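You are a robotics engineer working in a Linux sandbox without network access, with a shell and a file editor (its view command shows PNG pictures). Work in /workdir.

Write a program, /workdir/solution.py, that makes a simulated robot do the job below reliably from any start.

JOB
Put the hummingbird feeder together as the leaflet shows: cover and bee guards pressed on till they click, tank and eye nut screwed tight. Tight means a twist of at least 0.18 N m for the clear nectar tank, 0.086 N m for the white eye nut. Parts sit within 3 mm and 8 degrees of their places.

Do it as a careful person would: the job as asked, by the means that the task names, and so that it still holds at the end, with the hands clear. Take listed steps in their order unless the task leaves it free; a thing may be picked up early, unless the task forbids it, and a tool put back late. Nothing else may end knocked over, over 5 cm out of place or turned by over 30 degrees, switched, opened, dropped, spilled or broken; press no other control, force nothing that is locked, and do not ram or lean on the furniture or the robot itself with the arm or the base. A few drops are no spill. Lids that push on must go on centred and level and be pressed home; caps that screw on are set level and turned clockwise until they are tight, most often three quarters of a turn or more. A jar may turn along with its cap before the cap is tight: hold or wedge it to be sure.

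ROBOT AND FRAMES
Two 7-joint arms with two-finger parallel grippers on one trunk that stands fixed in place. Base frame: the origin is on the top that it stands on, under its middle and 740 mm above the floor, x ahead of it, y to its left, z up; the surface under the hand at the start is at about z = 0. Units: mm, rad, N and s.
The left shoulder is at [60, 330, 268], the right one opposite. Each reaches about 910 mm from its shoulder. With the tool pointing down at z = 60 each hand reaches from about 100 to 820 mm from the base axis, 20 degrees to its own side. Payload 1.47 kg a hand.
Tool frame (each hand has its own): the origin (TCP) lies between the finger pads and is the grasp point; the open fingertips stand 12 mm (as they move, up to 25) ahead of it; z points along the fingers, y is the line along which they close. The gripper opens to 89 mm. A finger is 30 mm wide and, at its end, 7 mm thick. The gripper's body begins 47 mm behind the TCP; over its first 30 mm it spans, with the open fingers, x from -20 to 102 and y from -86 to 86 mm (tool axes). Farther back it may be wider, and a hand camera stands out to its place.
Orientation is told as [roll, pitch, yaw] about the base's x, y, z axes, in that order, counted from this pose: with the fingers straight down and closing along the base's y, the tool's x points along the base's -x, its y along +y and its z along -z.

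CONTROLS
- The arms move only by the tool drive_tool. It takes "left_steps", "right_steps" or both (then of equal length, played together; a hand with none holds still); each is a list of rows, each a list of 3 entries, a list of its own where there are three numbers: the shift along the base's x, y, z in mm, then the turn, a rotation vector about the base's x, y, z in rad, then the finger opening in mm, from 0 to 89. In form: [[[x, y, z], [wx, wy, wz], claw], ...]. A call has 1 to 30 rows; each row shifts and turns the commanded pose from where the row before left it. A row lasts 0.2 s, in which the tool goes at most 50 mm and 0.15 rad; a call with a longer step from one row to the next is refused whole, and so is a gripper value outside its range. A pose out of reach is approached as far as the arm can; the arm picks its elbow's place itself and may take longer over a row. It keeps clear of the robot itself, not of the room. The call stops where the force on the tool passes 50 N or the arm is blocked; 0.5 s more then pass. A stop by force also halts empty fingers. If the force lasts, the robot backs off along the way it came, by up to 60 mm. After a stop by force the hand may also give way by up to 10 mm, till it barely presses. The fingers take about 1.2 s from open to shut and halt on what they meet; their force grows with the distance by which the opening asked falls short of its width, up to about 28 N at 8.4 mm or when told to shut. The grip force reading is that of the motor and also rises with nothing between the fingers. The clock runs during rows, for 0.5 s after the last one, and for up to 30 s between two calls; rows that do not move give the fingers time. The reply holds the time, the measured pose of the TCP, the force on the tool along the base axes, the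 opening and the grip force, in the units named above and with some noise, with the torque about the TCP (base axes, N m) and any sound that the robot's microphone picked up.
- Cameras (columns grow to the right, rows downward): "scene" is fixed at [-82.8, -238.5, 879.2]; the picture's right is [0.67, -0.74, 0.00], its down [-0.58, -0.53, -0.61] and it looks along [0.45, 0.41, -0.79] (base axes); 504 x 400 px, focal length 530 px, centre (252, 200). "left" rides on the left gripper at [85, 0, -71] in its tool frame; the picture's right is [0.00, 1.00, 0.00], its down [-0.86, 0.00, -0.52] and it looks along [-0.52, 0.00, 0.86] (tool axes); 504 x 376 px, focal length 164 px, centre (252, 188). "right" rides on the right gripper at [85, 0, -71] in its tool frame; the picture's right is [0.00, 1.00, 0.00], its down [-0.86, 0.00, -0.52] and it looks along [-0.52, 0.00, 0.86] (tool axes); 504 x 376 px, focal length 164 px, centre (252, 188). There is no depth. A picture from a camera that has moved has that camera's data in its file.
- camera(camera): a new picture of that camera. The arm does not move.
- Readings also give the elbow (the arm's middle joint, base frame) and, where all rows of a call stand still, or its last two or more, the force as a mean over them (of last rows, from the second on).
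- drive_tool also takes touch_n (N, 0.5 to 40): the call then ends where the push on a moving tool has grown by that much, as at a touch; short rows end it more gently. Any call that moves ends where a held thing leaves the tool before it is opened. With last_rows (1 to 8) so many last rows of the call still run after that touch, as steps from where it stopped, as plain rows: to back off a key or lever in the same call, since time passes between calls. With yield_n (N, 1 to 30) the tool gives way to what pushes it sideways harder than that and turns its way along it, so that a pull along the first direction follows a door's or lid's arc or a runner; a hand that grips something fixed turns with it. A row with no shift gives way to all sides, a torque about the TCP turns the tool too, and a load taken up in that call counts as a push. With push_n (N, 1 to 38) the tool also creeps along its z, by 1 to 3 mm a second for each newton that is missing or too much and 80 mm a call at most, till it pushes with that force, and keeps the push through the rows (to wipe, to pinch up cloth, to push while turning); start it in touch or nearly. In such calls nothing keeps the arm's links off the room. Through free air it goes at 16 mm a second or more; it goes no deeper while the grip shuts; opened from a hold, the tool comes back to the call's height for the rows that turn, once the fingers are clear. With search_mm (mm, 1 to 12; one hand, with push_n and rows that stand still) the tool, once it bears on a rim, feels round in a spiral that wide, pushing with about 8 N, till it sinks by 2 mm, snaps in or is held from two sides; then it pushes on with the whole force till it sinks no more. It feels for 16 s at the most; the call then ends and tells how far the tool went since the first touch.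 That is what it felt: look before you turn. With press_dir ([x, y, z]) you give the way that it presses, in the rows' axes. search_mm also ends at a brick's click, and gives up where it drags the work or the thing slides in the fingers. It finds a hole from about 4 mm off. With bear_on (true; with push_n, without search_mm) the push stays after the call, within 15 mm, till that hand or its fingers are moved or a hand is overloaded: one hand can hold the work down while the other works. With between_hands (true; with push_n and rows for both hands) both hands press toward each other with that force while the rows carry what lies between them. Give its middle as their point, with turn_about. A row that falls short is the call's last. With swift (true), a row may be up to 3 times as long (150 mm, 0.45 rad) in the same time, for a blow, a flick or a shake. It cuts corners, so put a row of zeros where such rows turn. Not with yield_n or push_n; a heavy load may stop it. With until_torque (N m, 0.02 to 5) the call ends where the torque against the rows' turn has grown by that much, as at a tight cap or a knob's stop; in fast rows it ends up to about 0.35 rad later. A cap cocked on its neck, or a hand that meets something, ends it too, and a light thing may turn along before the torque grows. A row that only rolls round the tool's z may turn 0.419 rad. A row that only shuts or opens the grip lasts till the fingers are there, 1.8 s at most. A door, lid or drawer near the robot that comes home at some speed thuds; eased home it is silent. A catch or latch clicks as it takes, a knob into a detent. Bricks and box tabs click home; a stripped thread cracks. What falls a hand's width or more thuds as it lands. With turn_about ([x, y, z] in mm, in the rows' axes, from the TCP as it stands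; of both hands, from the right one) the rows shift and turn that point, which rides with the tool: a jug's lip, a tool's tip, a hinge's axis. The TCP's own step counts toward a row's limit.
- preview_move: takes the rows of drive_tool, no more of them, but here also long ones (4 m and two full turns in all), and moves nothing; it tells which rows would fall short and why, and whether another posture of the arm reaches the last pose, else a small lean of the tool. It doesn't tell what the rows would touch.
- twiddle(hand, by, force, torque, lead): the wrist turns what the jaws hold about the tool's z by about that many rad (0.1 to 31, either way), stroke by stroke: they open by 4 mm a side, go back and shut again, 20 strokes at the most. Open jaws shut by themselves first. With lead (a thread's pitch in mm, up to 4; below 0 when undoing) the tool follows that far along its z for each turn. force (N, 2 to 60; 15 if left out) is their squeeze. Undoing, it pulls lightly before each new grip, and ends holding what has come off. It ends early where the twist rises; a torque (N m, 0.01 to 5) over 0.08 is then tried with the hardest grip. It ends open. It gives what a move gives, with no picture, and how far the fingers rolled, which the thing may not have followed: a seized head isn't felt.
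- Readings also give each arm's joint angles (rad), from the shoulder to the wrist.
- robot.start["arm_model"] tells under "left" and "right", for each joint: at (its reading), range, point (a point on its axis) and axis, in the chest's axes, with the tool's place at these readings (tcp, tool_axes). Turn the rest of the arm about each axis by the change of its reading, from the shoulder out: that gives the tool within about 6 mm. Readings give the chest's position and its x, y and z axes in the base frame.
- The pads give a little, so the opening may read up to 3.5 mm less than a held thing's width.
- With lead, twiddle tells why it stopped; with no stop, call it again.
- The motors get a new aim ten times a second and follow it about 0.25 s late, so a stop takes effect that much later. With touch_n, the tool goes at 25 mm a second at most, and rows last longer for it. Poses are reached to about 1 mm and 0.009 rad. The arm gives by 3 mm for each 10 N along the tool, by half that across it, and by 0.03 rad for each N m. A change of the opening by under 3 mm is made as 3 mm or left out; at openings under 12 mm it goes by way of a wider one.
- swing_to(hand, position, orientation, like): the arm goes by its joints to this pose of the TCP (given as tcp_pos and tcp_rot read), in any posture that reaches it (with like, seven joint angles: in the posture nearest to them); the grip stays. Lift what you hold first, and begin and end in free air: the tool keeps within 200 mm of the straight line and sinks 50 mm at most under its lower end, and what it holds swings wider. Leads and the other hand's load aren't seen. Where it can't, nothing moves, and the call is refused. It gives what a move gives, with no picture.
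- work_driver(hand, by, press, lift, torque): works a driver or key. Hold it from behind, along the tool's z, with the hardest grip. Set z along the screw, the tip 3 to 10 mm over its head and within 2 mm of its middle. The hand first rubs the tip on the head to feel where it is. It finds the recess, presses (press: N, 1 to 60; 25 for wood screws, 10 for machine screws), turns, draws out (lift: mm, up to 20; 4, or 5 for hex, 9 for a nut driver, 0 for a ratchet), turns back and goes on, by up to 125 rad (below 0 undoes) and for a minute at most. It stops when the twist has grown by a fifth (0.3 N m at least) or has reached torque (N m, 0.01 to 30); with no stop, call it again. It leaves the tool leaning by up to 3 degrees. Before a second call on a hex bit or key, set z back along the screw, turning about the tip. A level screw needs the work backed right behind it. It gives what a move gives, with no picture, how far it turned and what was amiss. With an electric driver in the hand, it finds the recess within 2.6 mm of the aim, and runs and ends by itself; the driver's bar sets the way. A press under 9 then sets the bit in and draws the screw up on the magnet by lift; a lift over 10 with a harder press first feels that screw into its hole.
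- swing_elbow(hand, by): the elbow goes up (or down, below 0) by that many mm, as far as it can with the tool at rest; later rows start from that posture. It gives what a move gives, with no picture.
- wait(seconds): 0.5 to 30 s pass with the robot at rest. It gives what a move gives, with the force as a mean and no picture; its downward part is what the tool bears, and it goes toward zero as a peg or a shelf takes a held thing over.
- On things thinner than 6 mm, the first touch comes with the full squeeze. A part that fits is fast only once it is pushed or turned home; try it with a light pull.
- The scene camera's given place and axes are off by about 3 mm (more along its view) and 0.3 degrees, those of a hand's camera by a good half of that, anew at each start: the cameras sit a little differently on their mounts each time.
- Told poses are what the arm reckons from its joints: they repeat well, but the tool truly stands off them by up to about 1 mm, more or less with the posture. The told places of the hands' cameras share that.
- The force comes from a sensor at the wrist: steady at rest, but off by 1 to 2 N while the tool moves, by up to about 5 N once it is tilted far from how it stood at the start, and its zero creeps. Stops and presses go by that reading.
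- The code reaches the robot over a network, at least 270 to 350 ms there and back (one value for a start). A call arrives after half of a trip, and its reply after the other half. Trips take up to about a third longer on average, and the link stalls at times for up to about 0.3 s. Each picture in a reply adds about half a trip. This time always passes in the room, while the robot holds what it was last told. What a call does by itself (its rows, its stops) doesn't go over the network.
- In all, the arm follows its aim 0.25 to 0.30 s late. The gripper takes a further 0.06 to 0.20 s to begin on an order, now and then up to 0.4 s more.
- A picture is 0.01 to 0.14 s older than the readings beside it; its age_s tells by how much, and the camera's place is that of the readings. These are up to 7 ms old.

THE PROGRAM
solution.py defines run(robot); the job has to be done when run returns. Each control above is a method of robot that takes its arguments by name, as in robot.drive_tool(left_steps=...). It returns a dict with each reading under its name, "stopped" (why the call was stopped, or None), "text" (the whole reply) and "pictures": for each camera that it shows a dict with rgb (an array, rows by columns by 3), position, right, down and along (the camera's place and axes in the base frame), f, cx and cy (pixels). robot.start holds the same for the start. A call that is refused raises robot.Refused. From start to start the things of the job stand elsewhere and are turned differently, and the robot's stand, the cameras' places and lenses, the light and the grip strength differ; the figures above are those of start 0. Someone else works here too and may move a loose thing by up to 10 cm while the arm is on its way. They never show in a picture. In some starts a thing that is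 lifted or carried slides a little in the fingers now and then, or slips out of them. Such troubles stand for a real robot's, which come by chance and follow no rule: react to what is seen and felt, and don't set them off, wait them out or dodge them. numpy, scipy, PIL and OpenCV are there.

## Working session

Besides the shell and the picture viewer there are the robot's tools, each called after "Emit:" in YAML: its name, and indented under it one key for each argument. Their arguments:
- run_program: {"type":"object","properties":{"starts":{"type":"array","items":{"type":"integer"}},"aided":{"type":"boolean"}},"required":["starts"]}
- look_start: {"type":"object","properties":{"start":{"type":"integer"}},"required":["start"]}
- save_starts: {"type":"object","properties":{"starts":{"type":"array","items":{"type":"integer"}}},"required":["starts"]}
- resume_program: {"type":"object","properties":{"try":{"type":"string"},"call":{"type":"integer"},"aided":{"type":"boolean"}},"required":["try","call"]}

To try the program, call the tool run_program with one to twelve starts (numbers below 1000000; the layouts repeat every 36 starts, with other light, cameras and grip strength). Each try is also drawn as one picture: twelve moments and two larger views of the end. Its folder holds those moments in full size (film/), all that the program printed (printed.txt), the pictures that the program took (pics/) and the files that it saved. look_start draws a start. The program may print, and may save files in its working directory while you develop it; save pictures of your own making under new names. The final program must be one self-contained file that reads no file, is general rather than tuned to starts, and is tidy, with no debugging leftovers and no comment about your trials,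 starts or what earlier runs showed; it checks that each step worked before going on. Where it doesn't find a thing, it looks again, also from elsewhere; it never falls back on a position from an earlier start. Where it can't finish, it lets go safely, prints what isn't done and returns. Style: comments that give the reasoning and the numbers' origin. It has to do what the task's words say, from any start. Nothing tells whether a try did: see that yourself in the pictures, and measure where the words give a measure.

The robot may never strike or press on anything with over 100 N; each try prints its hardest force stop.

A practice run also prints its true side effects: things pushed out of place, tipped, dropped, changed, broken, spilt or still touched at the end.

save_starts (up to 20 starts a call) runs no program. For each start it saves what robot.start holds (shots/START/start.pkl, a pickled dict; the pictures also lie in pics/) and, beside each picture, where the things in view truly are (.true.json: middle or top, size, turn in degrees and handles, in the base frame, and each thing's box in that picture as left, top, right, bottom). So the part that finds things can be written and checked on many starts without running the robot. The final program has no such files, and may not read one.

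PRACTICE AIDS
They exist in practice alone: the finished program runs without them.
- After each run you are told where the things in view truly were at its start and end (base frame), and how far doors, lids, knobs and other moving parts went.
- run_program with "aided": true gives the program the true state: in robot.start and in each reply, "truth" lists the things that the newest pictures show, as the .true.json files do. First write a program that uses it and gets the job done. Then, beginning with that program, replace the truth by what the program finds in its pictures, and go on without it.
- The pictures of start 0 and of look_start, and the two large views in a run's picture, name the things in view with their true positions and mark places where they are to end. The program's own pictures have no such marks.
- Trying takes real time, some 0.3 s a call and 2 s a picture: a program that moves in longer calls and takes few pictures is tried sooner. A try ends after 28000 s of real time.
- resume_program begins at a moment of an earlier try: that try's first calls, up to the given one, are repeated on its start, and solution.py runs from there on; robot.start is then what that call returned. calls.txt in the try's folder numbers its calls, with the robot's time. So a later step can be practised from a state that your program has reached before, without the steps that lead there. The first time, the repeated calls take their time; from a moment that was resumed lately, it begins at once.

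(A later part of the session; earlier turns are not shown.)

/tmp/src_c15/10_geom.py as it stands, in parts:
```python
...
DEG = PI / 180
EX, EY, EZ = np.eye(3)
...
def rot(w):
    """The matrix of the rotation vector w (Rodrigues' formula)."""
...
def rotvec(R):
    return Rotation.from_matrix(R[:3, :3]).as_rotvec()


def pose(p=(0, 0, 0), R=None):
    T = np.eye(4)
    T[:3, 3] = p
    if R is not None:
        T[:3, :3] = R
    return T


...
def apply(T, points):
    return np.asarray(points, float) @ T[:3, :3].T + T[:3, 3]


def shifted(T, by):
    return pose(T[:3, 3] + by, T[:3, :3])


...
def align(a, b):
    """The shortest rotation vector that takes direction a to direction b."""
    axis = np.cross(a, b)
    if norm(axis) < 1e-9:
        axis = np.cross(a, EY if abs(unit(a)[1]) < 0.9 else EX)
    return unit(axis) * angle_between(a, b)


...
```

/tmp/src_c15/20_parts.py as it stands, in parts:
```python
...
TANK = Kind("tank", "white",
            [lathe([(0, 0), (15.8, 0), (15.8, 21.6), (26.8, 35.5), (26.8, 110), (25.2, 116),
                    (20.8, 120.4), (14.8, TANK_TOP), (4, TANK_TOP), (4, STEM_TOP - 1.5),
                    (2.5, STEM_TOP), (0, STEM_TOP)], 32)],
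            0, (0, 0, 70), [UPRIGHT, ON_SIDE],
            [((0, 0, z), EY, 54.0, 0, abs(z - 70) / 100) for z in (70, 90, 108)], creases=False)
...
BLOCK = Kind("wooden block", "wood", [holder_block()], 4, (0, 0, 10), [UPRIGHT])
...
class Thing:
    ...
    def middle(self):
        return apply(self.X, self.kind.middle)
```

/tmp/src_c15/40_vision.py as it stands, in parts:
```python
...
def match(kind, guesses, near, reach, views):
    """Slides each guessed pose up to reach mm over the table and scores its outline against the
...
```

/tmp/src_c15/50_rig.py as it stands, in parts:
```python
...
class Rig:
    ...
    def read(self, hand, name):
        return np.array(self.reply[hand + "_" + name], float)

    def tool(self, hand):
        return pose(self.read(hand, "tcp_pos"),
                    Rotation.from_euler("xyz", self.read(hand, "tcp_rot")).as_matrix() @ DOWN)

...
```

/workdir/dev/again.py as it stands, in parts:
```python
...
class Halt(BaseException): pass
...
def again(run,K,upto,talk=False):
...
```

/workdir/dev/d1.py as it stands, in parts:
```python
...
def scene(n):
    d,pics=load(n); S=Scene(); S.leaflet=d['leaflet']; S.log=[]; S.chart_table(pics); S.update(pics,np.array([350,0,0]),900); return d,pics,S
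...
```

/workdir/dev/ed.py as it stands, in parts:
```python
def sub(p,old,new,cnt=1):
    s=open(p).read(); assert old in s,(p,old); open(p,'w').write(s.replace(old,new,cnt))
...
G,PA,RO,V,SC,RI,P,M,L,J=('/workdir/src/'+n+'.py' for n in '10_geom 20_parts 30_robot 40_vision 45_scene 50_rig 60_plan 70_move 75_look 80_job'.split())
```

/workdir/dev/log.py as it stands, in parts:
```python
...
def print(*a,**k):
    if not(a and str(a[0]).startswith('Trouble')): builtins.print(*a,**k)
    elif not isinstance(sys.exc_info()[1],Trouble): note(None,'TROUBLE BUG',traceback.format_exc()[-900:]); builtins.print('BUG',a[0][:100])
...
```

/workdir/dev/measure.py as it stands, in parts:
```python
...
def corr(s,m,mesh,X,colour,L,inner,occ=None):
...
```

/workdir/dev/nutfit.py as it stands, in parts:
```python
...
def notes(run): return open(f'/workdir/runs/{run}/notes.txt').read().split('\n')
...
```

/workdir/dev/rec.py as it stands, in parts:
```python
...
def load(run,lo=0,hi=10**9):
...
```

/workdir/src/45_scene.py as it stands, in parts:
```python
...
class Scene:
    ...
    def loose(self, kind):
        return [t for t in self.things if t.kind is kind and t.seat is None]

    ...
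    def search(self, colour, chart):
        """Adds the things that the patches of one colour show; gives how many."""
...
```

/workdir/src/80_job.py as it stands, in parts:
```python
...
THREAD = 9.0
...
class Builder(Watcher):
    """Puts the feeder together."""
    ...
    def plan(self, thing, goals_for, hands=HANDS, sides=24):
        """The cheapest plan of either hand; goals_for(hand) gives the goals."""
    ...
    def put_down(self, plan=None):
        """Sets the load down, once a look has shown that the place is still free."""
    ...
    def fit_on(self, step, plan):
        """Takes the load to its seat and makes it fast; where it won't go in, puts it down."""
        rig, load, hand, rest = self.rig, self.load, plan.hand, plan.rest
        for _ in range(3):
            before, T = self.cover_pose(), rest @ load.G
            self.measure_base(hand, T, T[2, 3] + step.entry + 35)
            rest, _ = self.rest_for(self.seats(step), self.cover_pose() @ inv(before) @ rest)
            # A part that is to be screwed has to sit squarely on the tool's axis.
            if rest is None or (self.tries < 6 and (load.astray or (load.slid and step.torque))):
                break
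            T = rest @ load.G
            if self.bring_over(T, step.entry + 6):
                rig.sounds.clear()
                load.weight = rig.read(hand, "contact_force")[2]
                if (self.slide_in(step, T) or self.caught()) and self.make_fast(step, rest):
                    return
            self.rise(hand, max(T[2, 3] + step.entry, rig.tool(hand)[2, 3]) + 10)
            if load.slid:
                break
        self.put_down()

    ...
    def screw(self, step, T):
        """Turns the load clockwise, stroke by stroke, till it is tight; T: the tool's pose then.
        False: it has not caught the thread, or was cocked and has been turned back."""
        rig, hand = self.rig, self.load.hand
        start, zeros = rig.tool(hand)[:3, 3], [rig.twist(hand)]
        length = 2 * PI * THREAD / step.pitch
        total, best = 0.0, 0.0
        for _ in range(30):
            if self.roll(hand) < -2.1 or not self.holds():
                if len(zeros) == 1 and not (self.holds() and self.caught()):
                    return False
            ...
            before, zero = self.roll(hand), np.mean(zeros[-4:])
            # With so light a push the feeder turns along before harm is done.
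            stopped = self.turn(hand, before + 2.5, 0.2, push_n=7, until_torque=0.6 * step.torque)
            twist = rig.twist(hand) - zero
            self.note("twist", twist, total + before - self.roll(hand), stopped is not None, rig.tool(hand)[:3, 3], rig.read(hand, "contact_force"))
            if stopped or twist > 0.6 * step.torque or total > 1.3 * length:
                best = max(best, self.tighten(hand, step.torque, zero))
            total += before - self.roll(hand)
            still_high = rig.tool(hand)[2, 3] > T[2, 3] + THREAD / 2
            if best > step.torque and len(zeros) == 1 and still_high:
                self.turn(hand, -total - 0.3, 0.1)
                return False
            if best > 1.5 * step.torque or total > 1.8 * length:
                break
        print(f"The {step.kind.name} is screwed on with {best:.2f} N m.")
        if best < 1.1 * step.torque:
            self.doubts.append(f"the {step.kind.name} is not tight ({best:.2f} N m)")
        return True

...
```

View /workdir/v/a.png

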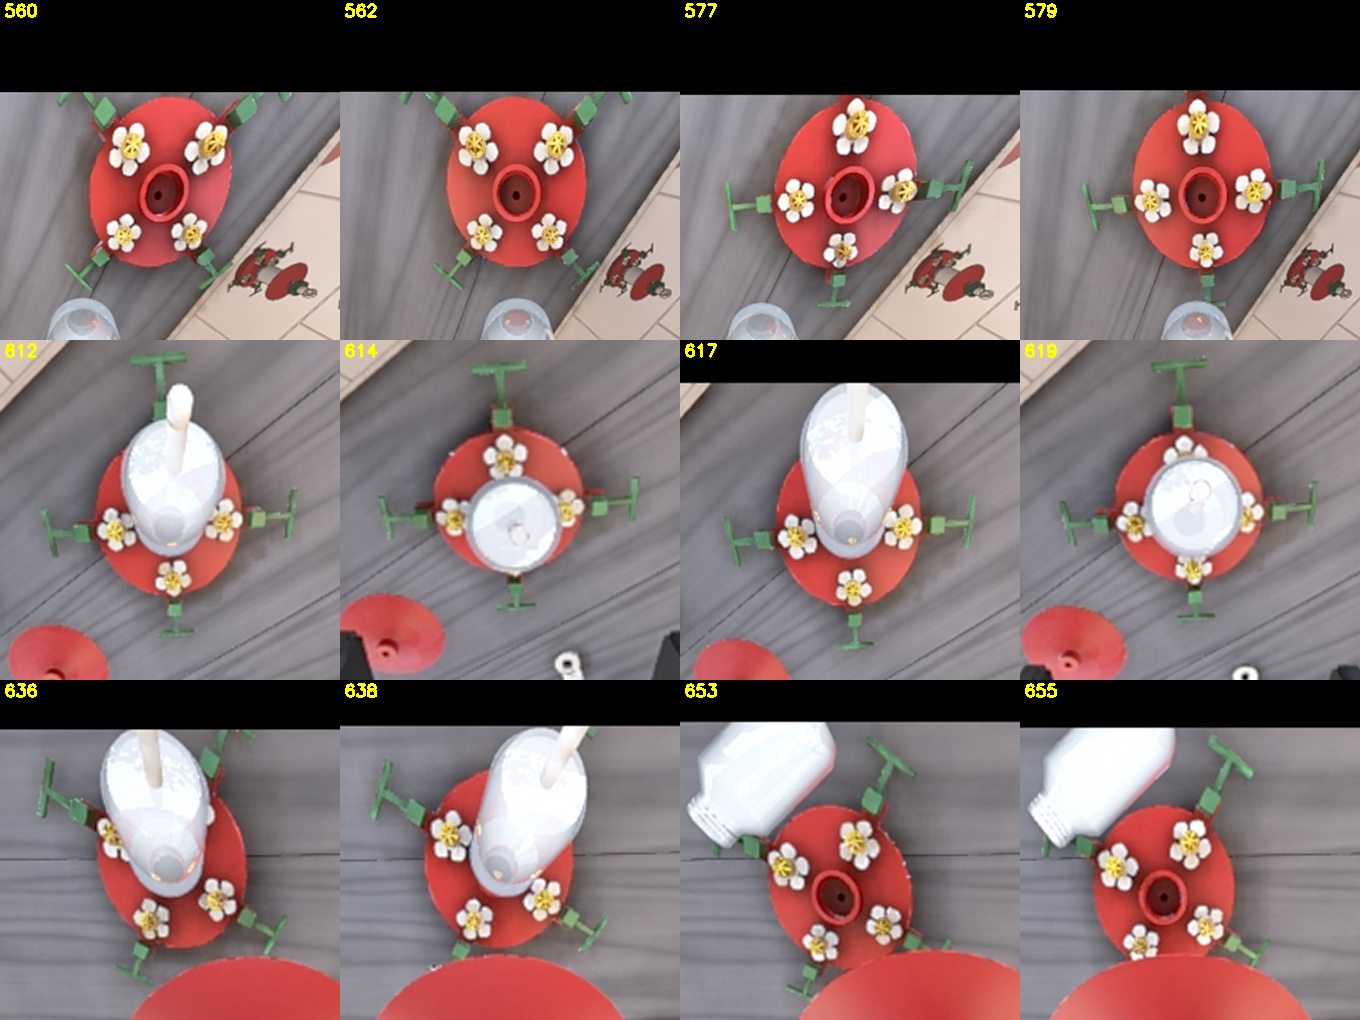

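```bash
cd /workdir && cat > dev/tk.py <<'E'
import glob,re,sys
for f in sorted(glob.glob('/workdir/runs/0[3-9]*/notes.txt')):
    L=open(f).read().split('\n'); out=[]; on=False; tw=[]
    for l in L:
        if '=====' in l: on=' tank ' in l
        if not on: continue
        b=l.split('s ',1)[1] if 's ' in l else l
        if b.startswith('inspect tank'): out.append('\n    I tilt '+re.search(r'tilt (\S+)',b)[1])
        elif b.startswith('held tank'):
            v=[float(x) for x in re.findall(r'-?\d+\.\d*',b)]; out.append(f'H[x{v[0]:+.1f} z{v[2]:+.1f} rx{v[3]:+.1f} ry{v[4]:+.1f} m{v[6]:.1f} {v[7]:.2f}/{v[8]:.2f}]')
        elif b.startswith('touch tank'): out.append('T'+re.findall(r'-?\d+\.\d*',b)[2])
        elif b.startswith('after push'): out.append('P'+re.findall(r'-?\d+\.\d*',b)[2])
        elif b.startswith('pull'): out.append('pull'+b.split()[1])
        elif b.startswith('twist'): out.append('t'+b.split()[2])
        elif b.startswith('seated tank'): out.append('S'+b[11:])
        elif b.startswith('SLIP') or b.startswith('TROUBLE'): out.append(b)
    if out: print(f.split('/')[-2],' '.join(out).split('\n')[-1])
E
python3 dev/tk.py | cut -c1-250
```

```text
031_start1     I tilt 0.4 H[x+0.8 z+2.7 rx+0.6 ry-0.7 m2.8 0.59/0.81] T9.5 t4.51 pull1.80 t9.06 t12.70 t12.75 t12.81 t12.87 t12.93 t12.98 S [-0.65 -0.13  0.13] 0.32 0.82 0.79
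031_start10     I tilt 0.4 H[x+1.0 z+2.4 rx+0.2 ry-0.5 m2.6 0.52/0.72] T9.5 t4.49 pull1.10 t9.04 t12.64 t12.70 t12.75 t12.81 t12.87 t12.93 S [-0.21 -0.68  0.19] 0.24 0.87 0.68
031_start11     I tilt 0.1 H[x+0.2 z+1.3 rx+0.0 ry-0.4 m1.1 0.66/0.75] T9.7 t4.63 pull1.90 t9.18 t12.82 t12.87 t12.93 t12.98 t13.04 t13.09 t13.16 t13.22 S [-0.08 -0.44 -0.98] 0.20 0.76 0.79
031_start14     I tilt 0.4 H[x+1.5 z+1.2 rx+0.3 ry-0.6 m2.4 0.54/0.80] T9.5 t4.54 pull1.40 t9.10 t12.29 t12.35 t12.40 t12.47 t12.52 t12.58 S [ 0.16 -0.84 -0.02] 0.39 0.90 0.79
031_start7     I tilt 0.4 H[x+0.8 z+2.3 rx-0.3 ry-0.7 m2.6 0.55/0.70] T9.8 t4.67 pull1.40 t9.22 t12.32 t12.37 t12.43 t12.49 t12.55 t12.61 t12.66 S [ 0.61 -0.35 -0.19] 0.32 0.81 0.80
033_start12     I tilt 0.6 H[x+1.3 z+2.6 rx-0.4 ry-1.5 m2.8 0.57/0.78] T9.4 t4.65 pull1.60 t9.19 t12.81 t12.86 t12.92 t12.97 t13.02 t13.09 t13.14 t13.20 S [ 0.02 -0.25 -0.27] 0.20 0.80 0.80
033_start14     I tilt 0.4 H[x+1.8 z+1.5 rx+0.2 ry-0.6 m2.7 0.56/0.78] T9.59 t4.49 pull1.60 t9.05 t12.43 t12.48 t12.54 t12.60 t12.66 t12.71 S [-0.15 -0.63 -0.02] 0.30 0.90 0.78
033_start15     I tilt 0.4 H[x-0.7 z+1.2 rx-0.3 ry-0.3 m0.7 0.83/0.87] T9.6 t4.72 pull1.80 t9.28 t12.52 t12.57 t12.63 t12.69 t12.75 t12.81 t12.86 t12.92 t12.98 S [-0.34 -0.41  0.24] 0.36 0.83 0.85
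033_start17     I tilt 0.6 H[x+1.4 z+1.3 rx+0.8 ry-1.0 m2.1 0.60/0.86] T9.99 t4.60 pull1.80 t9.16 t12.85 t12.91 t12.97 t13.03 t13.09 t13.14 t13.20 S [-0.68 -0.25 -0.25] 0.42 0.84 0.80
033_start18     I tilt 0.3 H[x+0.4 z+1.5 rx+0.1 ry-0.1 m1.5 0.78/0.85] T9.6 t4.53 pull1.80 t9.07 t12.92 t12.97 t13.03 t13.09 t13.15 t13.21 t13.26 S [-0.91 -0.3   0.58] 0.56 0.95 0.86
033_start20     I tilt 0.3 H[x-0.1 z+2.4 rx+0.1 ry-0.8 m1.7 0.68/0.70] T9.5 t4.48 pull2.10 t9.03 t12.64 t12.69 t12.76 t12.81 t12.86 t12.92 S [-0.07 -0.34 -2.26] 0.29 0.89 0.80
033_start33     I tilt 0.2 H[x+0.6 z+1.7 rx+0.4 ry-0.6 m2.0 0.57/0.75] T9.5 t4.62 pull2.20 t9.17 t12.55 t12.60 t12.66 t12.71 t12.77 t12.83 t12.88 S [ 0.47 -0.26  0.24] 0.41 0.88 0.78
033_start6     I tilt 0.3 H[x+0.2 z+1.3 rx+0.4 ry-1.2 m1.3 0.75/0.88] T9.3 t4.64 pull2.00 t9.20 t12.48 t12.54 t12.59 t12.65 t12.71 t12.76 S [-0.31 -0.19 -0.83] 0.37 0.85 0.80
034_start13     I tilt 0.2 H[x+1.2 z+1.6 rx-0.0 ry-0.3 m2.3 0.67/0.88] T9.9 t4.61 pull1.90 t9.16 t12.57 S [-0.83 -0.18  0.15] 0.29 0.90 0.84
034_start16     I tilt 0.4 H[x+0.2 z+1.5 rx-1.2 ry-0.9 m1.8 0.56/0.81] T9.59 t4.63 pull1.70 t9.18 t12.82 S [ 0.32 -0.74  0.02] 0.20 0.82 0.76
034_start19     I tilt 0.5 H[x-0.8 z+2.5 rx-0.5 ry-1.0 m1.4 0.67/0.71] T10.2 t4.54 pull1.20 t9.09 t12.95 S [ 0.22 -0.57  0.31] 0.29 0.88 0.82
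034_start21     I tilt 0.1 H[x+1.0 z+1.8 rx+0.0 ry-0.6 m2.2 0.68/0.90] T9.5 t4.67 pull1.70 t9.23 t12.66 S [-0.53 -0.54  0.39] 0.35 0.81 0.80
034_start4     I tilt 0.3 H[x+0.7 z+1.7 rx-0.2 ry+0.2 m1.9 0.67/0.88] T9.7 t4.69 pull1.70 t9.25 t12.85 S [-0.58 -0.28 -0.32] 0.46 0.83 0.82
034_start9     I tilt 0.3 H[x+1.8 z+2.8 rx-0.1 ry-0.8 m3.5 0.59/0.73] T9.5 t4.57 pull1.40 t9.13 t12.36 S [-0.9  -0.52 -0.17] 0.41 0.84 0.81
035_start22     I tilt 0.2 H[x+0.4 z+2.0 rx-0.1 ry-0.3 m1.9 0.64/0.71] T9.6 t4.66 pull2.20 t9.22 t12.36 S [-0.65 -0.44 -0.09] 0.50 0.80 0.74
035_start23     I tilt 0.3 H[x+1.2 z+2.1 rx+0.5 ry-0.8 m2.5 0.67/0.88] T9.4 t4.64 pull1.80 t9.19 t12.43 S [-0.8  -0.11 -0.92] 0.48 0.83 0.85
035_start25     I tilt 0.2 H[x+0.4 z+2.3 rx+0.3 ry-0.4 m2.0 0.57/0.74] T10. t4.54 pull1.70 t9.10 t12.80 S [ 0.06 -0.49 -1.18] 0.44 0.86 0.84
035_start26     I tilt 0.2 H[x+0.9 z+1.6 rx+0.1 ry-0.7 m1.9 0.73/0.88] T9.6 t4.59 pull1.50 t9.15 t12.36 S [-0.8  -0.77 -0.37] 0.57 0.89 0.84
035_start27     I tilt 0.1 H[x+0.1 z+2.1 rx+0.8 ry-1.1 m1.8 0.63/0.75] T9.9 t4.52 pull2.10 t9.07 t12.78 S [ 0.5   0.06 -0.78] 0.28 0.86 0.76
035_start28     I tilt 0.4 H[x+0.8 z+1.8 rx+0.0 ry-0.4 m2.0 0.64/0.84] T9.9 t4.69 pull2.00 t9.24 t12.41 S [-0.04 -0.73  0.38] 0.32 0.89 0.37
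035_start29     I tilt 0.2 H[x+1.2 z+2.1 rx+0.6 ry-0.7 m2.6 0.63/0.77] T9.7 t4.69 pull1.90 t9.24 t12.66 S [-0.86 -0.03 -0.38] 0.39 0.84 0.83
036_start24     I tilt 0.2 H[x+1.4 z+2.5 rx-0.9 ry-1.0 m3.1 0.63/0.72] T9.9 t4.57 pull1.90 t9.11 t12.30 S [ 0.57 -0.16  0.16] 0.27 0.86 0.83
036_start30     I tilt 0.2 H[x-0.9 z+2.9 rx-0.4 ry-1.1 m1.7 0.62/0.77] T10.3 t4.55 pull1.80 t9.11 t12.34 S [ 0.48 -0.28  0.16] 0.38 0.82 0.83
036_start31     I tilt 0.2 H[x+0.1 z+2.2 rx-0.4 ry-0.6 m1.6 0.58/0.73] T9.6 t4.59 pull1.80 t9.15 t12.62 S [ 0.08 -0.6  -0.69] 0.37 0.82 0.85
036_start32     I tilt 0.3 H[x+0.6 z+2.9 rx+0.4 ry-0.5 m2.6 0.62/0.75] T9.4 t4.64 pull2.00 t9.20 t12.42 S [-0.08 -0.6  -0.81] 0.17 0.88 0.82
036_start34     I tilt 0.3 H[x+0.5 z+2.0 rx-0.1 ry-0.8 m1.8 0.65/0.81] T9.5 t4.58 pull0.90 t9.14 t12.55 S [-0.47 -0.1  -0.61] 0.36 0.85 0.79
036_start35     I tilt 89.9 TROUBLE the left hand can't get a view TROUBLE the left hand can't get a view TROUBLE the left hand can't get a view TROUBLE the left hand can't get a view TROUBLE the left hand can't get a view TROUBLE the left hand can't
037_start2     I tilt 0.5 H[x+0.6 z+2.8 rx-0.1 ry-0.5 m2.5 0.69/0.84] T9.5 t4.63 pull1.70 t9.20 t12.29 S [-0.01 -0.53  0.24] 0.44 0.85 0.82
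037_start32     I tilt 0.4 H[x+0.8 z+2.1 rx+0.5 ry-0.5 m2.3 0.63/0.79] T9.5 t4.62 pull1.60 t9.18 t12.40 S [-0.44 -0.45 -0.31] 0.20 0.87 0.80
037_start34     I tilt 0.3 H[x+0.8 z+2.1 rx+0.2 ry-0.4 m2.2 0.67/0.82] T9.7 t4.48 pull1.80 t9.04 t12.66 S [-0.6   0.17  0.38] 0.31 0.81 0.80
037_start35     I tilt 0.3 H[x+0.8 z+2.0 rx-0.5 ry-0.6 m2.3 0.70/0.89] T9.5 t4.48 pull1.50 t9.04 t12.73 S [-0.61 -0.18 -0.11] 0.26 0.88 0.82
037_start4     I tilt 0.2 H[x+0.1 z+1.5 rx+0.2 ry-0.6 m1.3 0.59/0.71] T9.6 t4.69 pull1.60 t9.25 t12.46 S [-0.03 -0.39 -2.01] 0.09 0.89 0.78
037_start8     I tilt 0.1 H[x+0.5 z+1.7 rx+0.1 ry-0.1 m1.7 0.71/0.89] T9.4 t4.72 pull1.90 t9.28 t12.69 S [-0.45 -0.54  0.23] 0.57 0.82 0.80
040_start38     I tilt 0.4 H[x+0.4 z+1.1 rx-0.2 ry-0.7 m1.2 0.74/0.85] T9.5 t4.56 pull1.60 t9.12 t12.32 S [-0.28 -0.8  -0.59] 0.48 0.83 0.82
040_start44     I tilt 0.2 H[x+0.7 z+1.5 rx-0.2 ry-0.2 m1.7 0.72/0.88] T9.8 t4.52 pull2.10 t9.07 t12.30 S [-0.68 -0.64 -0.14] 0.57 0.86 0.55
040_start45     I tilt 0.4 H[x+0.8 z+2.2 rx-0.7 ry-1.5 m2.4 0.59/0.77] T9.2 t4.53 pull1.80 t9.09 t12.75 S [-0.6  -0.23 -0.16] 0.06 0.87 0.79
040_start48     I tilt 0.2 H[x-0.3 z+2.1 rx-0.1 ry-0.5 m1.4 0.58/0.80] T9.7 t4.65 pull1.90 t9.19 t12.34 S [ 0.11 -0.41 -0.01] 0.28 0.85 0.86
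040_start53     I tilt 0.3 H[x+0.8 z+1.2 rx+0.6 ry-1.2 m1.6 0.68/0.86] T9.7 t4.52 pull1.50 t9.06 t12.46 S [-0.53 -0.   -0.47] 0.22 0.90 0.83
040_start70     I tilt 0.2 H[x+0.3 z+0.8 rx+0.6 ry-0.6 m1.4 0.62/0.74] T9.6 t4.60 pull2.00 t9.16 t12.75 S [-1.14  0.03  0.34] 0.54 0.84 0.82
042_start39     I tilt 0.4 H[x+0.2 z+2.4 rx+0.1 ry-0.7 m2.0 0.56/0.77] T9.4 t4.65 pull1.80 t9.21 t12.65 S [-0.74 -0.41 -0.35] 0.44 0.84 0.83
042_start41     I tilt 0.4 H[x+1.8 z+0.8 rx+0.4 ry-0.9 m2.3 0.62/0.86] T9.5 t4.50 pull2.10 t9.05 t12.74 S [-0.78 -0.81  0.37] 0.41 0.81 0.79
042_start42     I tilt 0.3 H[x-0.1 z+2.9 rx-0.2 ry-0.5 m2.0 0.74/0.82] T9.4 t4.54 pull1.80 t9.09 t12.40 S [ 0.44 -0.57  0.1 ] 0.49 0.86 0.84
042_start43     I tilt 0.2 H[x+0.8 z+1.4 rx+0.8 ry+0.0 m2.0 0.52/0.72] T9.6 t4.64 pull2.30 t9.18 t12.98 S [-0.   -1.2   0.15] 0.38 0.79 0.84
042_start46     I tilt 0.3 H[x+1.0 z+1.1 rx-0.5 ry-1.6 m1.7 0.64/0.81] T9.6 t4.51 pull2.00 t9.05 t12.34 S [ 0.55  0.24 -1.52] 0.59 0.77 0.75
042_start47     I tilt 0.1 H[x+0.5 z+1.8 rx-0.4 ry-0.3 m1.8 0.64/0.83] T10. t4.61 pull1.60 t9.17 t12.38 S [-0.53 -0.38 -0.67] 0.42 0.84 0.83
043_start36     I tilt 1.0 H[x-1.4 z+3.4 rx+0.1 ry-0.4 m1.7 0.68/0.85] T11.98 t4.66 pull1.70 t9.22 t12.90 S 0.84 0.81
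043_start37     I tilt 0.3 H[x+0.3 z+1.1 rx-0.5 ry-0.6 m1.4 0.63/0.82] T9.6 t4.62 pull1.50 t9.17 t12.90 S 0.64 0.78
043_start40     I tilt 0.2 H[x+0.6 z+2.2 rx-0.1 ry-0.1 m2.2 0.62/0.74] T9.5 t4.72 pull1.70 t9.26 t12.30 S 0.91 0.82
043_start49     I tilt 0.3 H[x+0.9 z+1.2 rx-0.6 ry-0.3 m2.0 0.63/0.81] T10.3 t4.62 pull2.00 t9.18 t12.53 S 0.82 0.76
043_start50     I tilt 0.3 H[x+1.7 z+1.9 rx-0.3 ry-0.8 m2.8 0.56/0.82] T9.5 t4.50 pull1.70 t9.07 t12.47 S 0.86 0.83
043_start51     I tilt 0.4 H[x+0.5 z+1.4 rx-0.6 ry-0.4 m1.5 0.57/0.89] T9.6 t4.49 pull2.00 t9.05 t12.38 S 0.84 0.83
045_start54     I tilt 0.5 H[x+1.5 z+1.7 rx-0.1 ry+0.4 m2.5 0.59/0.84] T9.59 t4.54 pull1.90 t9.10 t12.60 S 0.82 0.81
045_start59     I tilt 0.4 H[x+0.5 z+1.3 rx-0.4 ry-1.0 m1.4 0.75/0.88] T9.7 t4.54 pull1.50 t9.10 t12.35 S 0.86 0.85
045_start60     I tilt 0.4 H[x+0.3 z+1.9 rx-0.8 ry+0.3 m1.9 0.57/0.86] T9.6 t4.66 pull1.40 t9.19 t12.43 S 0.89 0.86
045_start61     I tilt 0.4 H[x+1.3 z+1.9 rx-0.5 ry-0.5 m2.7 0.52/0.75] T10.1 t4.67 pull1.60 t9.24 t12.54 S 0.86 0.86
045_start62     I tilt 0.3 H[x+1.1 z+2.1 rx+0.3 ry-0.4 m2.5 0.62/0.86] T9.6 t4.69 pull2.00 t9.25 t12.77 S 0.83 0.84
055_start63     I tilt 0.3 H[x+0.7 z+1.3 rx+0.0 ry-0.9 m1.6 0.65/0.81] T9.5 t4.48 pull1.50 t9.04 t12.90 S 0.77 0.75
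055_start64     I tilt 0.1 H[x+1.3 z+0.6 rx-0.1 ry-0.5 m1.7 0.57/0.84] T9.4 t4.68 pull1.40 t9.23 t12.32 S 0.85 0.80
055_start65     I tilt 0.3 H[x+1.1 z+2.6 rx-0.2 ry-1.2 m2.7 0.57/0.69] T9.8 t4.72 pull1.30 t9.27 t12.38 S 0.85 0.84
055_start66     I tilt 1.4 H[x-0.5 z+2.3 rx-1.4 ry-1.6 m2.2 0.48/0.76] T9.26 t4.53 pull2.00 t9.08 t12.76 S 0.81 0.74
055_start67     I tilt 0.1 H[x+0.9 z+1.7 rx-0.1 ry-0.6 m1.9 0.61/0.79] T9.1 t4.55 pull1.90 t9.11 t12.51 S 0.87 0.86
055_start90     I tilt 1.5 H[x-1.8 z+1.9 rx+0.4 ry+1.6 m0.9 0.85/0.88] T9.65 t4.73 pull1.80 t9.29 t12.59 S 0.87 0.73
056_start126     I tilt 2.0 H[x+2.1 z+1.1 rx+0.3 ry-1.6 m2.5 0.56/0.77] T9.72 t4.70 pull1.80 t9.25 t12.88 S 0.87 0.81
056_start68     I tilt 0.1 H[x+1.4 z+1.2 rx-0.8 ry-0.2 m2.4 0.57/0.86] T10.4 t4.56 pull1.80 t9.11 t12.55 S 0.85 0.80
056_start69     I tilt 0.5 H[x+0.8 z+1.9 rx-0.1 ry-0.8 m2.0 0.67/0.85] T9.59 t4.50 pull1.80 t9.04 t12.36 S 0.82 0.80
056_start71     I tilt 0.2 H[x+1.7 z+0.8 rx-0.1 ry-0.1 m2.1 0.64/0.87] T9.5 t4.50 pull2.30 t9.06 t12.63 S 0.85 0.84
056_start72     I tilt 1.2 H[x+0.6 z+0.8 rx+0.8 ry-1.8 m1.6 0.59/0.87] T17.29 P17.19 P10.29 t4.71 pull-0.20 H[x-1.0 z+1.2 rx+0.9 ry-3.7 m2.8 0.54/0.78] T17.19 P17.09 P11.49 t1.51 S 0.36 0.52
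056_start73     I tilt 0.3 H[x+0.8 z+1.9 rx+0.8 ry-0.7 m2.1 0.60/0.87] T9.7 t4.62 pull1.70 t9.18 t12.43 S 0.80 0.78
```

```bash
cd /workdir && python3 - <<'E'
import glob,json
seen={}
for f in sorted(glob.glob('shots/*/pics/*.true.json')):
    s=int(f.split('/')[1]); d=json.load(open(f)); 
    T=d if isinstance(d,list) else d.get('things',d)
    for t in T:
        n=t.get('name') or t.get('thing')
        if 'tank' in n or 'block' in n: seen.setdefault(s%36,{}).setdefault(n,t)
print(json.dumps(seen[0])[:900])
for k in sorted(seen):
    t=seen[k].get('clear nectar tank'); b=seen[k].get('drying block')
    if t and t['middle'][2]>50: print(k,t['middle'],t.get('size'),b and b['middle'])
E
grep -h "tank" runs/0[3-5]*/notes.txt | grep inspect | awk '{print}' | grep -E " 5\. +\]" | cut -c1-140; grep -h "seated eye nut" runs/04[3-9]*/notes.txt runs/05*/notes.txt | awk '{printf "%s/%s ", $6,$7}'
```

```text
#605 869s inspect tank True [363.  642.5   5. ] yaw 2.0 tilt 1.0  19
#547 859s inspect tank True [364.1 643.5   5. ] yaw -1.2 tilt 1.2  19
0.85/0.32 0.68/0.24 0.63/0.36 0.64/0.31 0.94/0.39 0.74/0.35 0.63/0.29 0.62/0.31 0.65/0.32 0.62/0.25 0.56/0.40 0.64/0.39 0.63/0.35 0.64/0.36 0.71/0.28 0.62/0.36 0.57/0.29 0.91/0.35 0.78/0.28 0.67/0.37 0.77/0.32 0.60/0.23 Traceback (most recent call last):
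  File "<stdin>", line 9, in <module>
KeyError: 0
```

```bash
cd /workdir && f=$(ls shots/*/pics/*.true.json | head -1); head -c 700 $f; echo; python3 - <<'E'
import glob,json
for f in sorted(glob.glob('shots/*/pics/*.true.json')+glob.glob('start0/pics/*.json')):
    t=open(f).read()
    if 'tank' not in t: continue
    d=json.loads(t); T=d if isinstance(d,list) else d.get('things',[])
    for x in T:
        if 'tank' in json.dumps(x) and x.get('middle',[0,0,0])[2]>50: print(f, {k:v for k,v in x.items() if k!='box'}, [y['middle'] for y in T if 'block' in json.dumps(y)])
E
```

```text
{"time_s": 0.0, "things": [{"name": "feeder basin", "centre": [456.0, 264.0, 12.0], "size": [124.0, 124.0, 24.0], "yaw": -98.0, "tilt": 0, "foot_top_z": [0.0, 24.0], "box": [176, 142, 230, 192]}, {"name": "green perch", "centre": [55.0, 174.0, 8.0], "size": [42.0, 40.0, 26.0], "yaw": -32.0, "tilt": 21, "foot_top_z": [-12.0, 27.0]}, {"name": "white feeder flower", "centre": [473.0, 60.0, 6.0], "size": [32.0, 33.0, 11.0], "yaw": 11.0, "tilt": 0, "foot_top_z": [0.0, 11.0], "box": [116, 168, 131, 180]}, {"name": "green perch", "centre": [206.0, 243.0, 8.0], "size": [42.0, 40.0, 26.0], "yaw": 144.0, "tilt": 21, "foot_top_z": [-12.0, 27.0], "box": [157, 5, 187, 44]}, {"name": "white feeder flower"
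```

```bash
cd /workdir && python3 - <<'E'
import glob,json
seen={}
for f in sorted(glob.glob('shots/*/pics/*.true.json')):
    s=int(f.split('/')[1])
    for t in json.load(open(f))['things']:
        if 'tank' in t['name'] or 'block' in t['name']: seen.setdefault(s%36,{}).setdefault(t['name'],[]).append(t)
for k in sorted(seen):
    t=seen[k].get('clear nectar tank'); b=seen[k].get('drying block')
    print(k,t and {(tuple(x['centre']),x['tilt']) for x in t},b and b[0]['centre'])
E
```

```text
1 {((309.0, 376.0, 27.0), 90)} None
3 {((459.0, 419.0, 27.0), 90)} None
4 {((586.0, 560.0, 27.0), 90)} None
5 {((167.0, 602.0, 27.0), 90)} None
6 {((310.0, 354.0, 27.0), 90)} None
7 {((428.0, 505.0, 27.0), 90)} None
8 {((219.0, 511.0, 27.0), 90)} None
9 {((266.0, 452.0, 27.0), 90)} None
13 {((408.0, 418.0, 27.0), 90)} None
14 {((373.0, 239.0, 27.0), 90)} None
15 {((564.0, 398.0, 27.0), 90)} None
16 {((167.0, 189.0, 27.0), 90)} None
19 {((301.0, 490.0, 27.0), 90), ((302.0, 490.0, 27.0), 90)} None
20 {((172.0, 503.0, 27.0), 90)} None
21 {((341.0, 530.0, 27.0), 90)} None
22 {((192.0, 499.0, 27.0), 90)} [390.0, 375.0, 11.0]
23 {((305.0, 479.0, 27.0), 90)} None
25 {((477.0, 98.0, 27.0), 90)} None
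27 {((625.0, 395.0, 27.0), 90)} None
29 {((470.0, 540.0, 27.0), 90)} None
32 {((288.0, 244.0, 27.0), 90)} None
34 {((569.0, 309.0, 27.0), 90)} None
35 {((333.0, 531.0, 27.0), 90)} None
```

```bash
cd /workdir && cat > /tmp/o2.py <<'E'
exec(open('/workdir/dev/again.py').read())
import re
for run in ('056_start72','043_start36','056_start126','055_start90','055_start66'):
    L=open(f'runs/{run}/notes.txt').read().split('\n')
    K=[int(l.split()[0][1:]) for l in L if '===== tank' in l][-1]; I=[int(l.split()[0][1:]) for l in L if 'inspect tank' in l][-1]
    got=[]
    _t=Builder.take
    def take(s,thing,plan): got.append((thing.X.copy(),plan.pick,[t.X for t in s.scene.loose(BLOCK)])); raise Halt('take')
    Builder.take=take
    try: b=again(run,K,I+3)
    finally: Builder.take=_t
    if got:
        X,pick,B=got[0]; w=rotvec(rot(align(EZ,X[:3,2])))/DEG
        print(run,'mouth',X[:3,3],'axis',X[:3,2]*57.3,'tilt in tool axes',pick[:3,:3].T@w,'middle',apply(X,TANK.middle),'block',B[0][:3,3])
    print('  ',[l[-75:] for l in L if 'held tank' in l and int(l.split()[0][1:])>I][:1])
E
python3 /tmp/o2.py; grep -n "def stand_tank" -A8 src/45_scene.py
```

```text
halt 547 take
056_start72 mouth [364.05 643.46   5.  ] axis [-1.04 -0.52 57.29] tilt in tool axes [-0.34  1.11 -0.  ] middle [362.51 642.68  89.98] block [361.24 640.38   1.17]
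   ['eld tank [ 0.59 -0.09  0.83] [ 0.8  -1.79 -0.13] moved 1.57 found 0.59 0.87']
halt 605 take
043_start36 mouth [363.04 642.5    5.  ] axis [ 0.96  0.42 57.29] tilt in tool axes [ 0.42 -0.96  0.  ] middle [364.46 643.12  89.99] block [362.28 643.34   1.29]
   ['eld tank [-1.39 -0.61  3.44] [ 0.14 -0.38 -0.29] moved 1.71 found 0.68 0.85']
halt 678 take
056_start126 mouth [241.66 662.89   0.  ] axis [-1.1  -1.63 57.27] tilt in tool axes [ 0.01  1.97 -0.  ] middle [240.03 660.47  84.95] block [440.18 525.71   0.53]
   ['eld tank [ 2.11 -0.37  1.05] [ 0.35 -1.6   0.06] moved 2.54 found 0.56 0.77']
halt 686 take
055_start90 mouth [243.8  668.23   0.  ] axis [ 0.63  1.35 57.28] tilt in tool axes [-0.08 -1.49 -0.  ] middle [244.74 670.23  84.97] block [439.25 525.5    1.35]
   ['s held tank [-1.77 -0.25  1.95] [0.38 1.59 0.27] moved 0.93 found 0.85 0.88']
halt 556 take
055_start66 mouth [ 361.62 -144.48    0.  ] axis [-0.99  1.01 57.28] tilt in tool axes [-1.41  0.08  0.  ] middle [ 360.14 -142.98   84.97] block [440.18 626.79   0.82]
   ['eld tank [-0.54  0.56  2.28] [-1.43 -1.64 -0.02] moved 2.19 found 0.48 0.76']
185:    def stand_tank(self):
186-        """Its foot is hard to see, so the height of a standing tank is taken from what it is on."""
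187-        for tank in self.loose(TANK):
188-            if tank.X[2, 2] > 0.99 and tank.X[2, 3] < 10:
189-                held = any(norm((t.middle - tank.middle)[:2]) < 20 for t in self.loose(BLOCK))
190-                tank.X = shifted(tank.X, (5 * held - tank.X[2, 3]) * EZ)
191-
192-    def propped_up(self, kind, near, reach, views, others):
193-        """Tries all ways of lying, at the height where the views' patches of colour coincide."""
```

```bash
cd /workdir && python3 - <<'E'
exec(open('dev/ed.py').read())
sub(SC,'''        """Its foot is hard to see, so the height of a standing tank is taken from what it is on."""''',
'''        """Its foot is hard to see, so a standing tank is taken to stand straight on what it is on.
        Each degree of false tilt in the grip would put its mouth 2 mm beside the collar's bore."""''')
sub(SC,'''                tank.X = shifted(tank.X, (5 * held - tank.X[2, 3]) * EZ)''','''                tank.X = pose(np.r_[tank.middle[:2], 5 * held])''')
sub(J,'''            still_high = rig.tool(hand)[2, 3] > T[2, 3] + THREAD / 2
            if best > step.torque and len(zeros) == 1 and still_high:
''','''            # One stroke makes a third of the thread at the most; what holds so soon is jammed.
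            if best > step.torque and len(zeros) == 1 and start[2] > T[2, 3] + THREAD / 2:
''')
sub(J,'''        False: it has not caught the thread, or was cocked and has been turned back."""''','''        False: it has not caught the thread, or has jammed and been turned back."""''')
sub(J,'''            if load.slid:
                break
        self.put_down()''','''            if load.slid or step.torque:        # it may have been pushed askew in the fingers
                break
        self.put_down()''')
E
sed -n '/def fit_on/,/def draw_from/p' src/80_job.py; grep -c "pull" runs/05*/notes.txt; grep -h -B3 -A6 "pull -\|pull 0\.[0-8]" runs/04[2-9]*/notes.txt runs/055*/notes.txt | grep -i "nut" | head
```

```text
    def fit_on(self, step, plan):
        """Takes the load to its seat and makes it fast; where it won't go in, puts it down."""
        rig, load, hand, rest = self.rig, self.load, plan.hand, plan.rest
        for _ in range(3):
            before, T = self.cover_pose(), rest @ load.G
            self.measure_base(hand, T, T[2, 3] + step.entry + 35)
            rest, _ = self.rest_for(self.seats(step), self.cover_pose() @ inv(before) @ rest)
            # A part that is to be screwed has to sit squarely on the tool's axis.
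            if rest is None or (self.tries < 6 and (load.astray or (load.slid and step.torque))):
                break
            T = rest @ load.G
            if self.bring_over(T, step.entry + 6):
                rig.sounds.clear()
                load.weight = rig.read(hand, "contact_force")[2]
                if (self.slide_in(step, T) or self.caught()) and self.make_fast(step, rest):
                    return
            self.rise(hand, max(T[2, 3] + step.entry, rig.tool(hand)[2, 3]) + 10)
            if load.slid or step.torque:        # it may have been pushed askew in the fingers
                break
        self.put_down()

    def make_fast(self, step, rest):
        """Screws or presses the load home, lets go and checks it; False: not on its thread."""
        hand, name = self.load.hand, step.kind.name
        if step.torque and not self.screw(step, rest @ self.load.G):
            return False
        self.press(hand, step.press)
        if step.kind is COVER and self.clicked():
            self.draw_from_leaflet()
        thing = self.let_go()
        # A pop while screwing is the cover's; a push down the feeder's axis clicks it on again.
        for _ in range(3):
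            if ((step.kind is GUARD and not self.clicked())
                    or (step.torque and self.last_heard() == "pop")):
                self.press_on_top(hand, thing)
        if step.press and not self.clicked():
            raise Trouble(f"the {name} did not click")
        if self.last_heard() == "pop":
            self.doubts.append(f"something came unclicked when the {name} was fitted")
        self.check_seat(hand, step, thing, inv(self.cover_pose()) @ rest)
        return True

    def draw_from_leaflet(self):
runs/055_start63/notes.txt:5
runs/055_start64/notes.txt:2
runs/055_start65/notes.txt:2
runs/055_start66/notes.txt:3
runs/055_start67/notes.txt:2
runs/055_start90/notes.txt:5
runs/056_start126/notes.txt:2
runs/056_start68/notes.txt:2
runs/056_start69/notes.txt:2
runs/056_start71/notes.txt:2
runs/056_start72/notes.txt:45
runs/056_start73/notes.txt:2
```

```bash
cd /workdir && python3 - <<'E'
import glob,re,numpy as np
rows=[]
for f in sorted(glob.glob('runs/0[3-5]*/log.txt')):
    L=open(f).read().split('\n'); part=None; w=None
    def pf(l):
        m=re.search(r' p \[(.*?)\].* F \[(.*?)\]',l); return (np.array(eval(m[1])),np.array(eval(m[2]))) if m else None
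    calls=[]
    for i,l in enumerate(L):
        if '=====' in l: part=l.split('=====')[1].split('try')[0].strip()
        if not l.startswith('#') and pf(l): calls.append(pf(l))
        if re.match(r'#\d+ \d+s pull',l) and part in('tank','eye nut'):
            e=float(l.split()[-1]); rows.append((part=='tank',calls[-1][0][2]-calls[-2][0][2],calls[-1][1][2],e+calls[-1][1][2],e))
R=np.array(rows)
for t in (1,0):
    A=R[(R[:,0]==t)&(R[:,4]>.6)]; print('tank' if t else 'nut',len(A),'rise',A[:,1].mean().round(2),A[:,1].min().round(2),'F after',A[:,2].mean().round(2),A[:,2].std().round(2),'weight',A[:,3].mean().round(2),A[:,3].std().round(2),'extra',A[:,4].mean().round(2),A[:,4].std().round(2),A[:,4].min(),'corr(rise,extra)',np.corrcoef(A[:,1],A[:,4])[0,1].round(2))
    print(A[np.argsort(A[:,4])[:6]].round(1)); print(R[(R[:,0]==t)&(R[:,4]<=.6)].round(1))
E
grep -n "def twist" -A8 src/50_rig.py; grep -n "def still" -B1 -A8 src/50_rig.py
```

```text
tank 71 rise -26.86 -189.8 F after -2.12 0.53 weight -0.37 0.63 extra 1.75 0.27 0.9 corr(rise,extra) -0.13
[[   1.     1.5   -2.2   -1.3    0.9]
 [   1.     1.5   -1.9   -0.8    1.1]
 [   1.  -189.3   -2.3   -1.1    1.2]
 [   1.     3.1   -1.9   -0.6    1.3]
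 [   1.     3.4   -1.8   -0.4    1.4]
 [   1.     2.3   -3.7   -2.3    1.4]]
[[ 1.   6.5 -0.5 -0.6 -0.1]
 [ 1.   7.  -0.1 -0.3 -0.2]
 [ 1.   3.8 -0.3 -0.5 -0.2]]
nut 68 rise -31.55 -112.4 F after -2.65 0.6 weight -0.07 0.62 extra 2.58 0.29 1.9 corr(rise,extra) 0.14
[[ 0.000e+00 -1.050e+02 -2.200e+00 -3.000e-01  1.900e+00]
 [ 0.000e+00 -1.050e+02 -2.000e+00 -1.000e-01  1.900e+00]
 [ 0.000e+00  2.500e+00 -2.800e+00 -8.000e-01  2.000e+00]
 [ 0.000e+00  1.200e+00 -2.700e+00 -6.000e-01  2.100e+00]
 [ 0.000e+00  1.000e+00 -3.200e+00 -1.100e+00  2.100e+00]
 [ 0.000e+00 -1.049e+02 -2.400e+00 -3.000e-01  2.100e+00]]
[]
100:    def twist(self, hand):
101-        """The torque about the vertical on the resting tool: the mean of the last reading and a
102-        new one, each good to 0.01 N m."""
103-        last = self.read(hand, "ft_torque")[2]
104-        return float(last + self.call("wait", seconds=0.5)[hand + "_ft_torque"][2]) / 2
62-
63:    def still(self, hand, count):
64-        return self.slide(hand, (0, 0, 0), count)
65-
66-    def in_reach(self, hand, rows):
67-        try:
68-            return "fall short" not in self.call("preview_move", **{hand + "_steps": rows})["text"]
69-        except self.robot.Refused:
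70-            return False
71-
```

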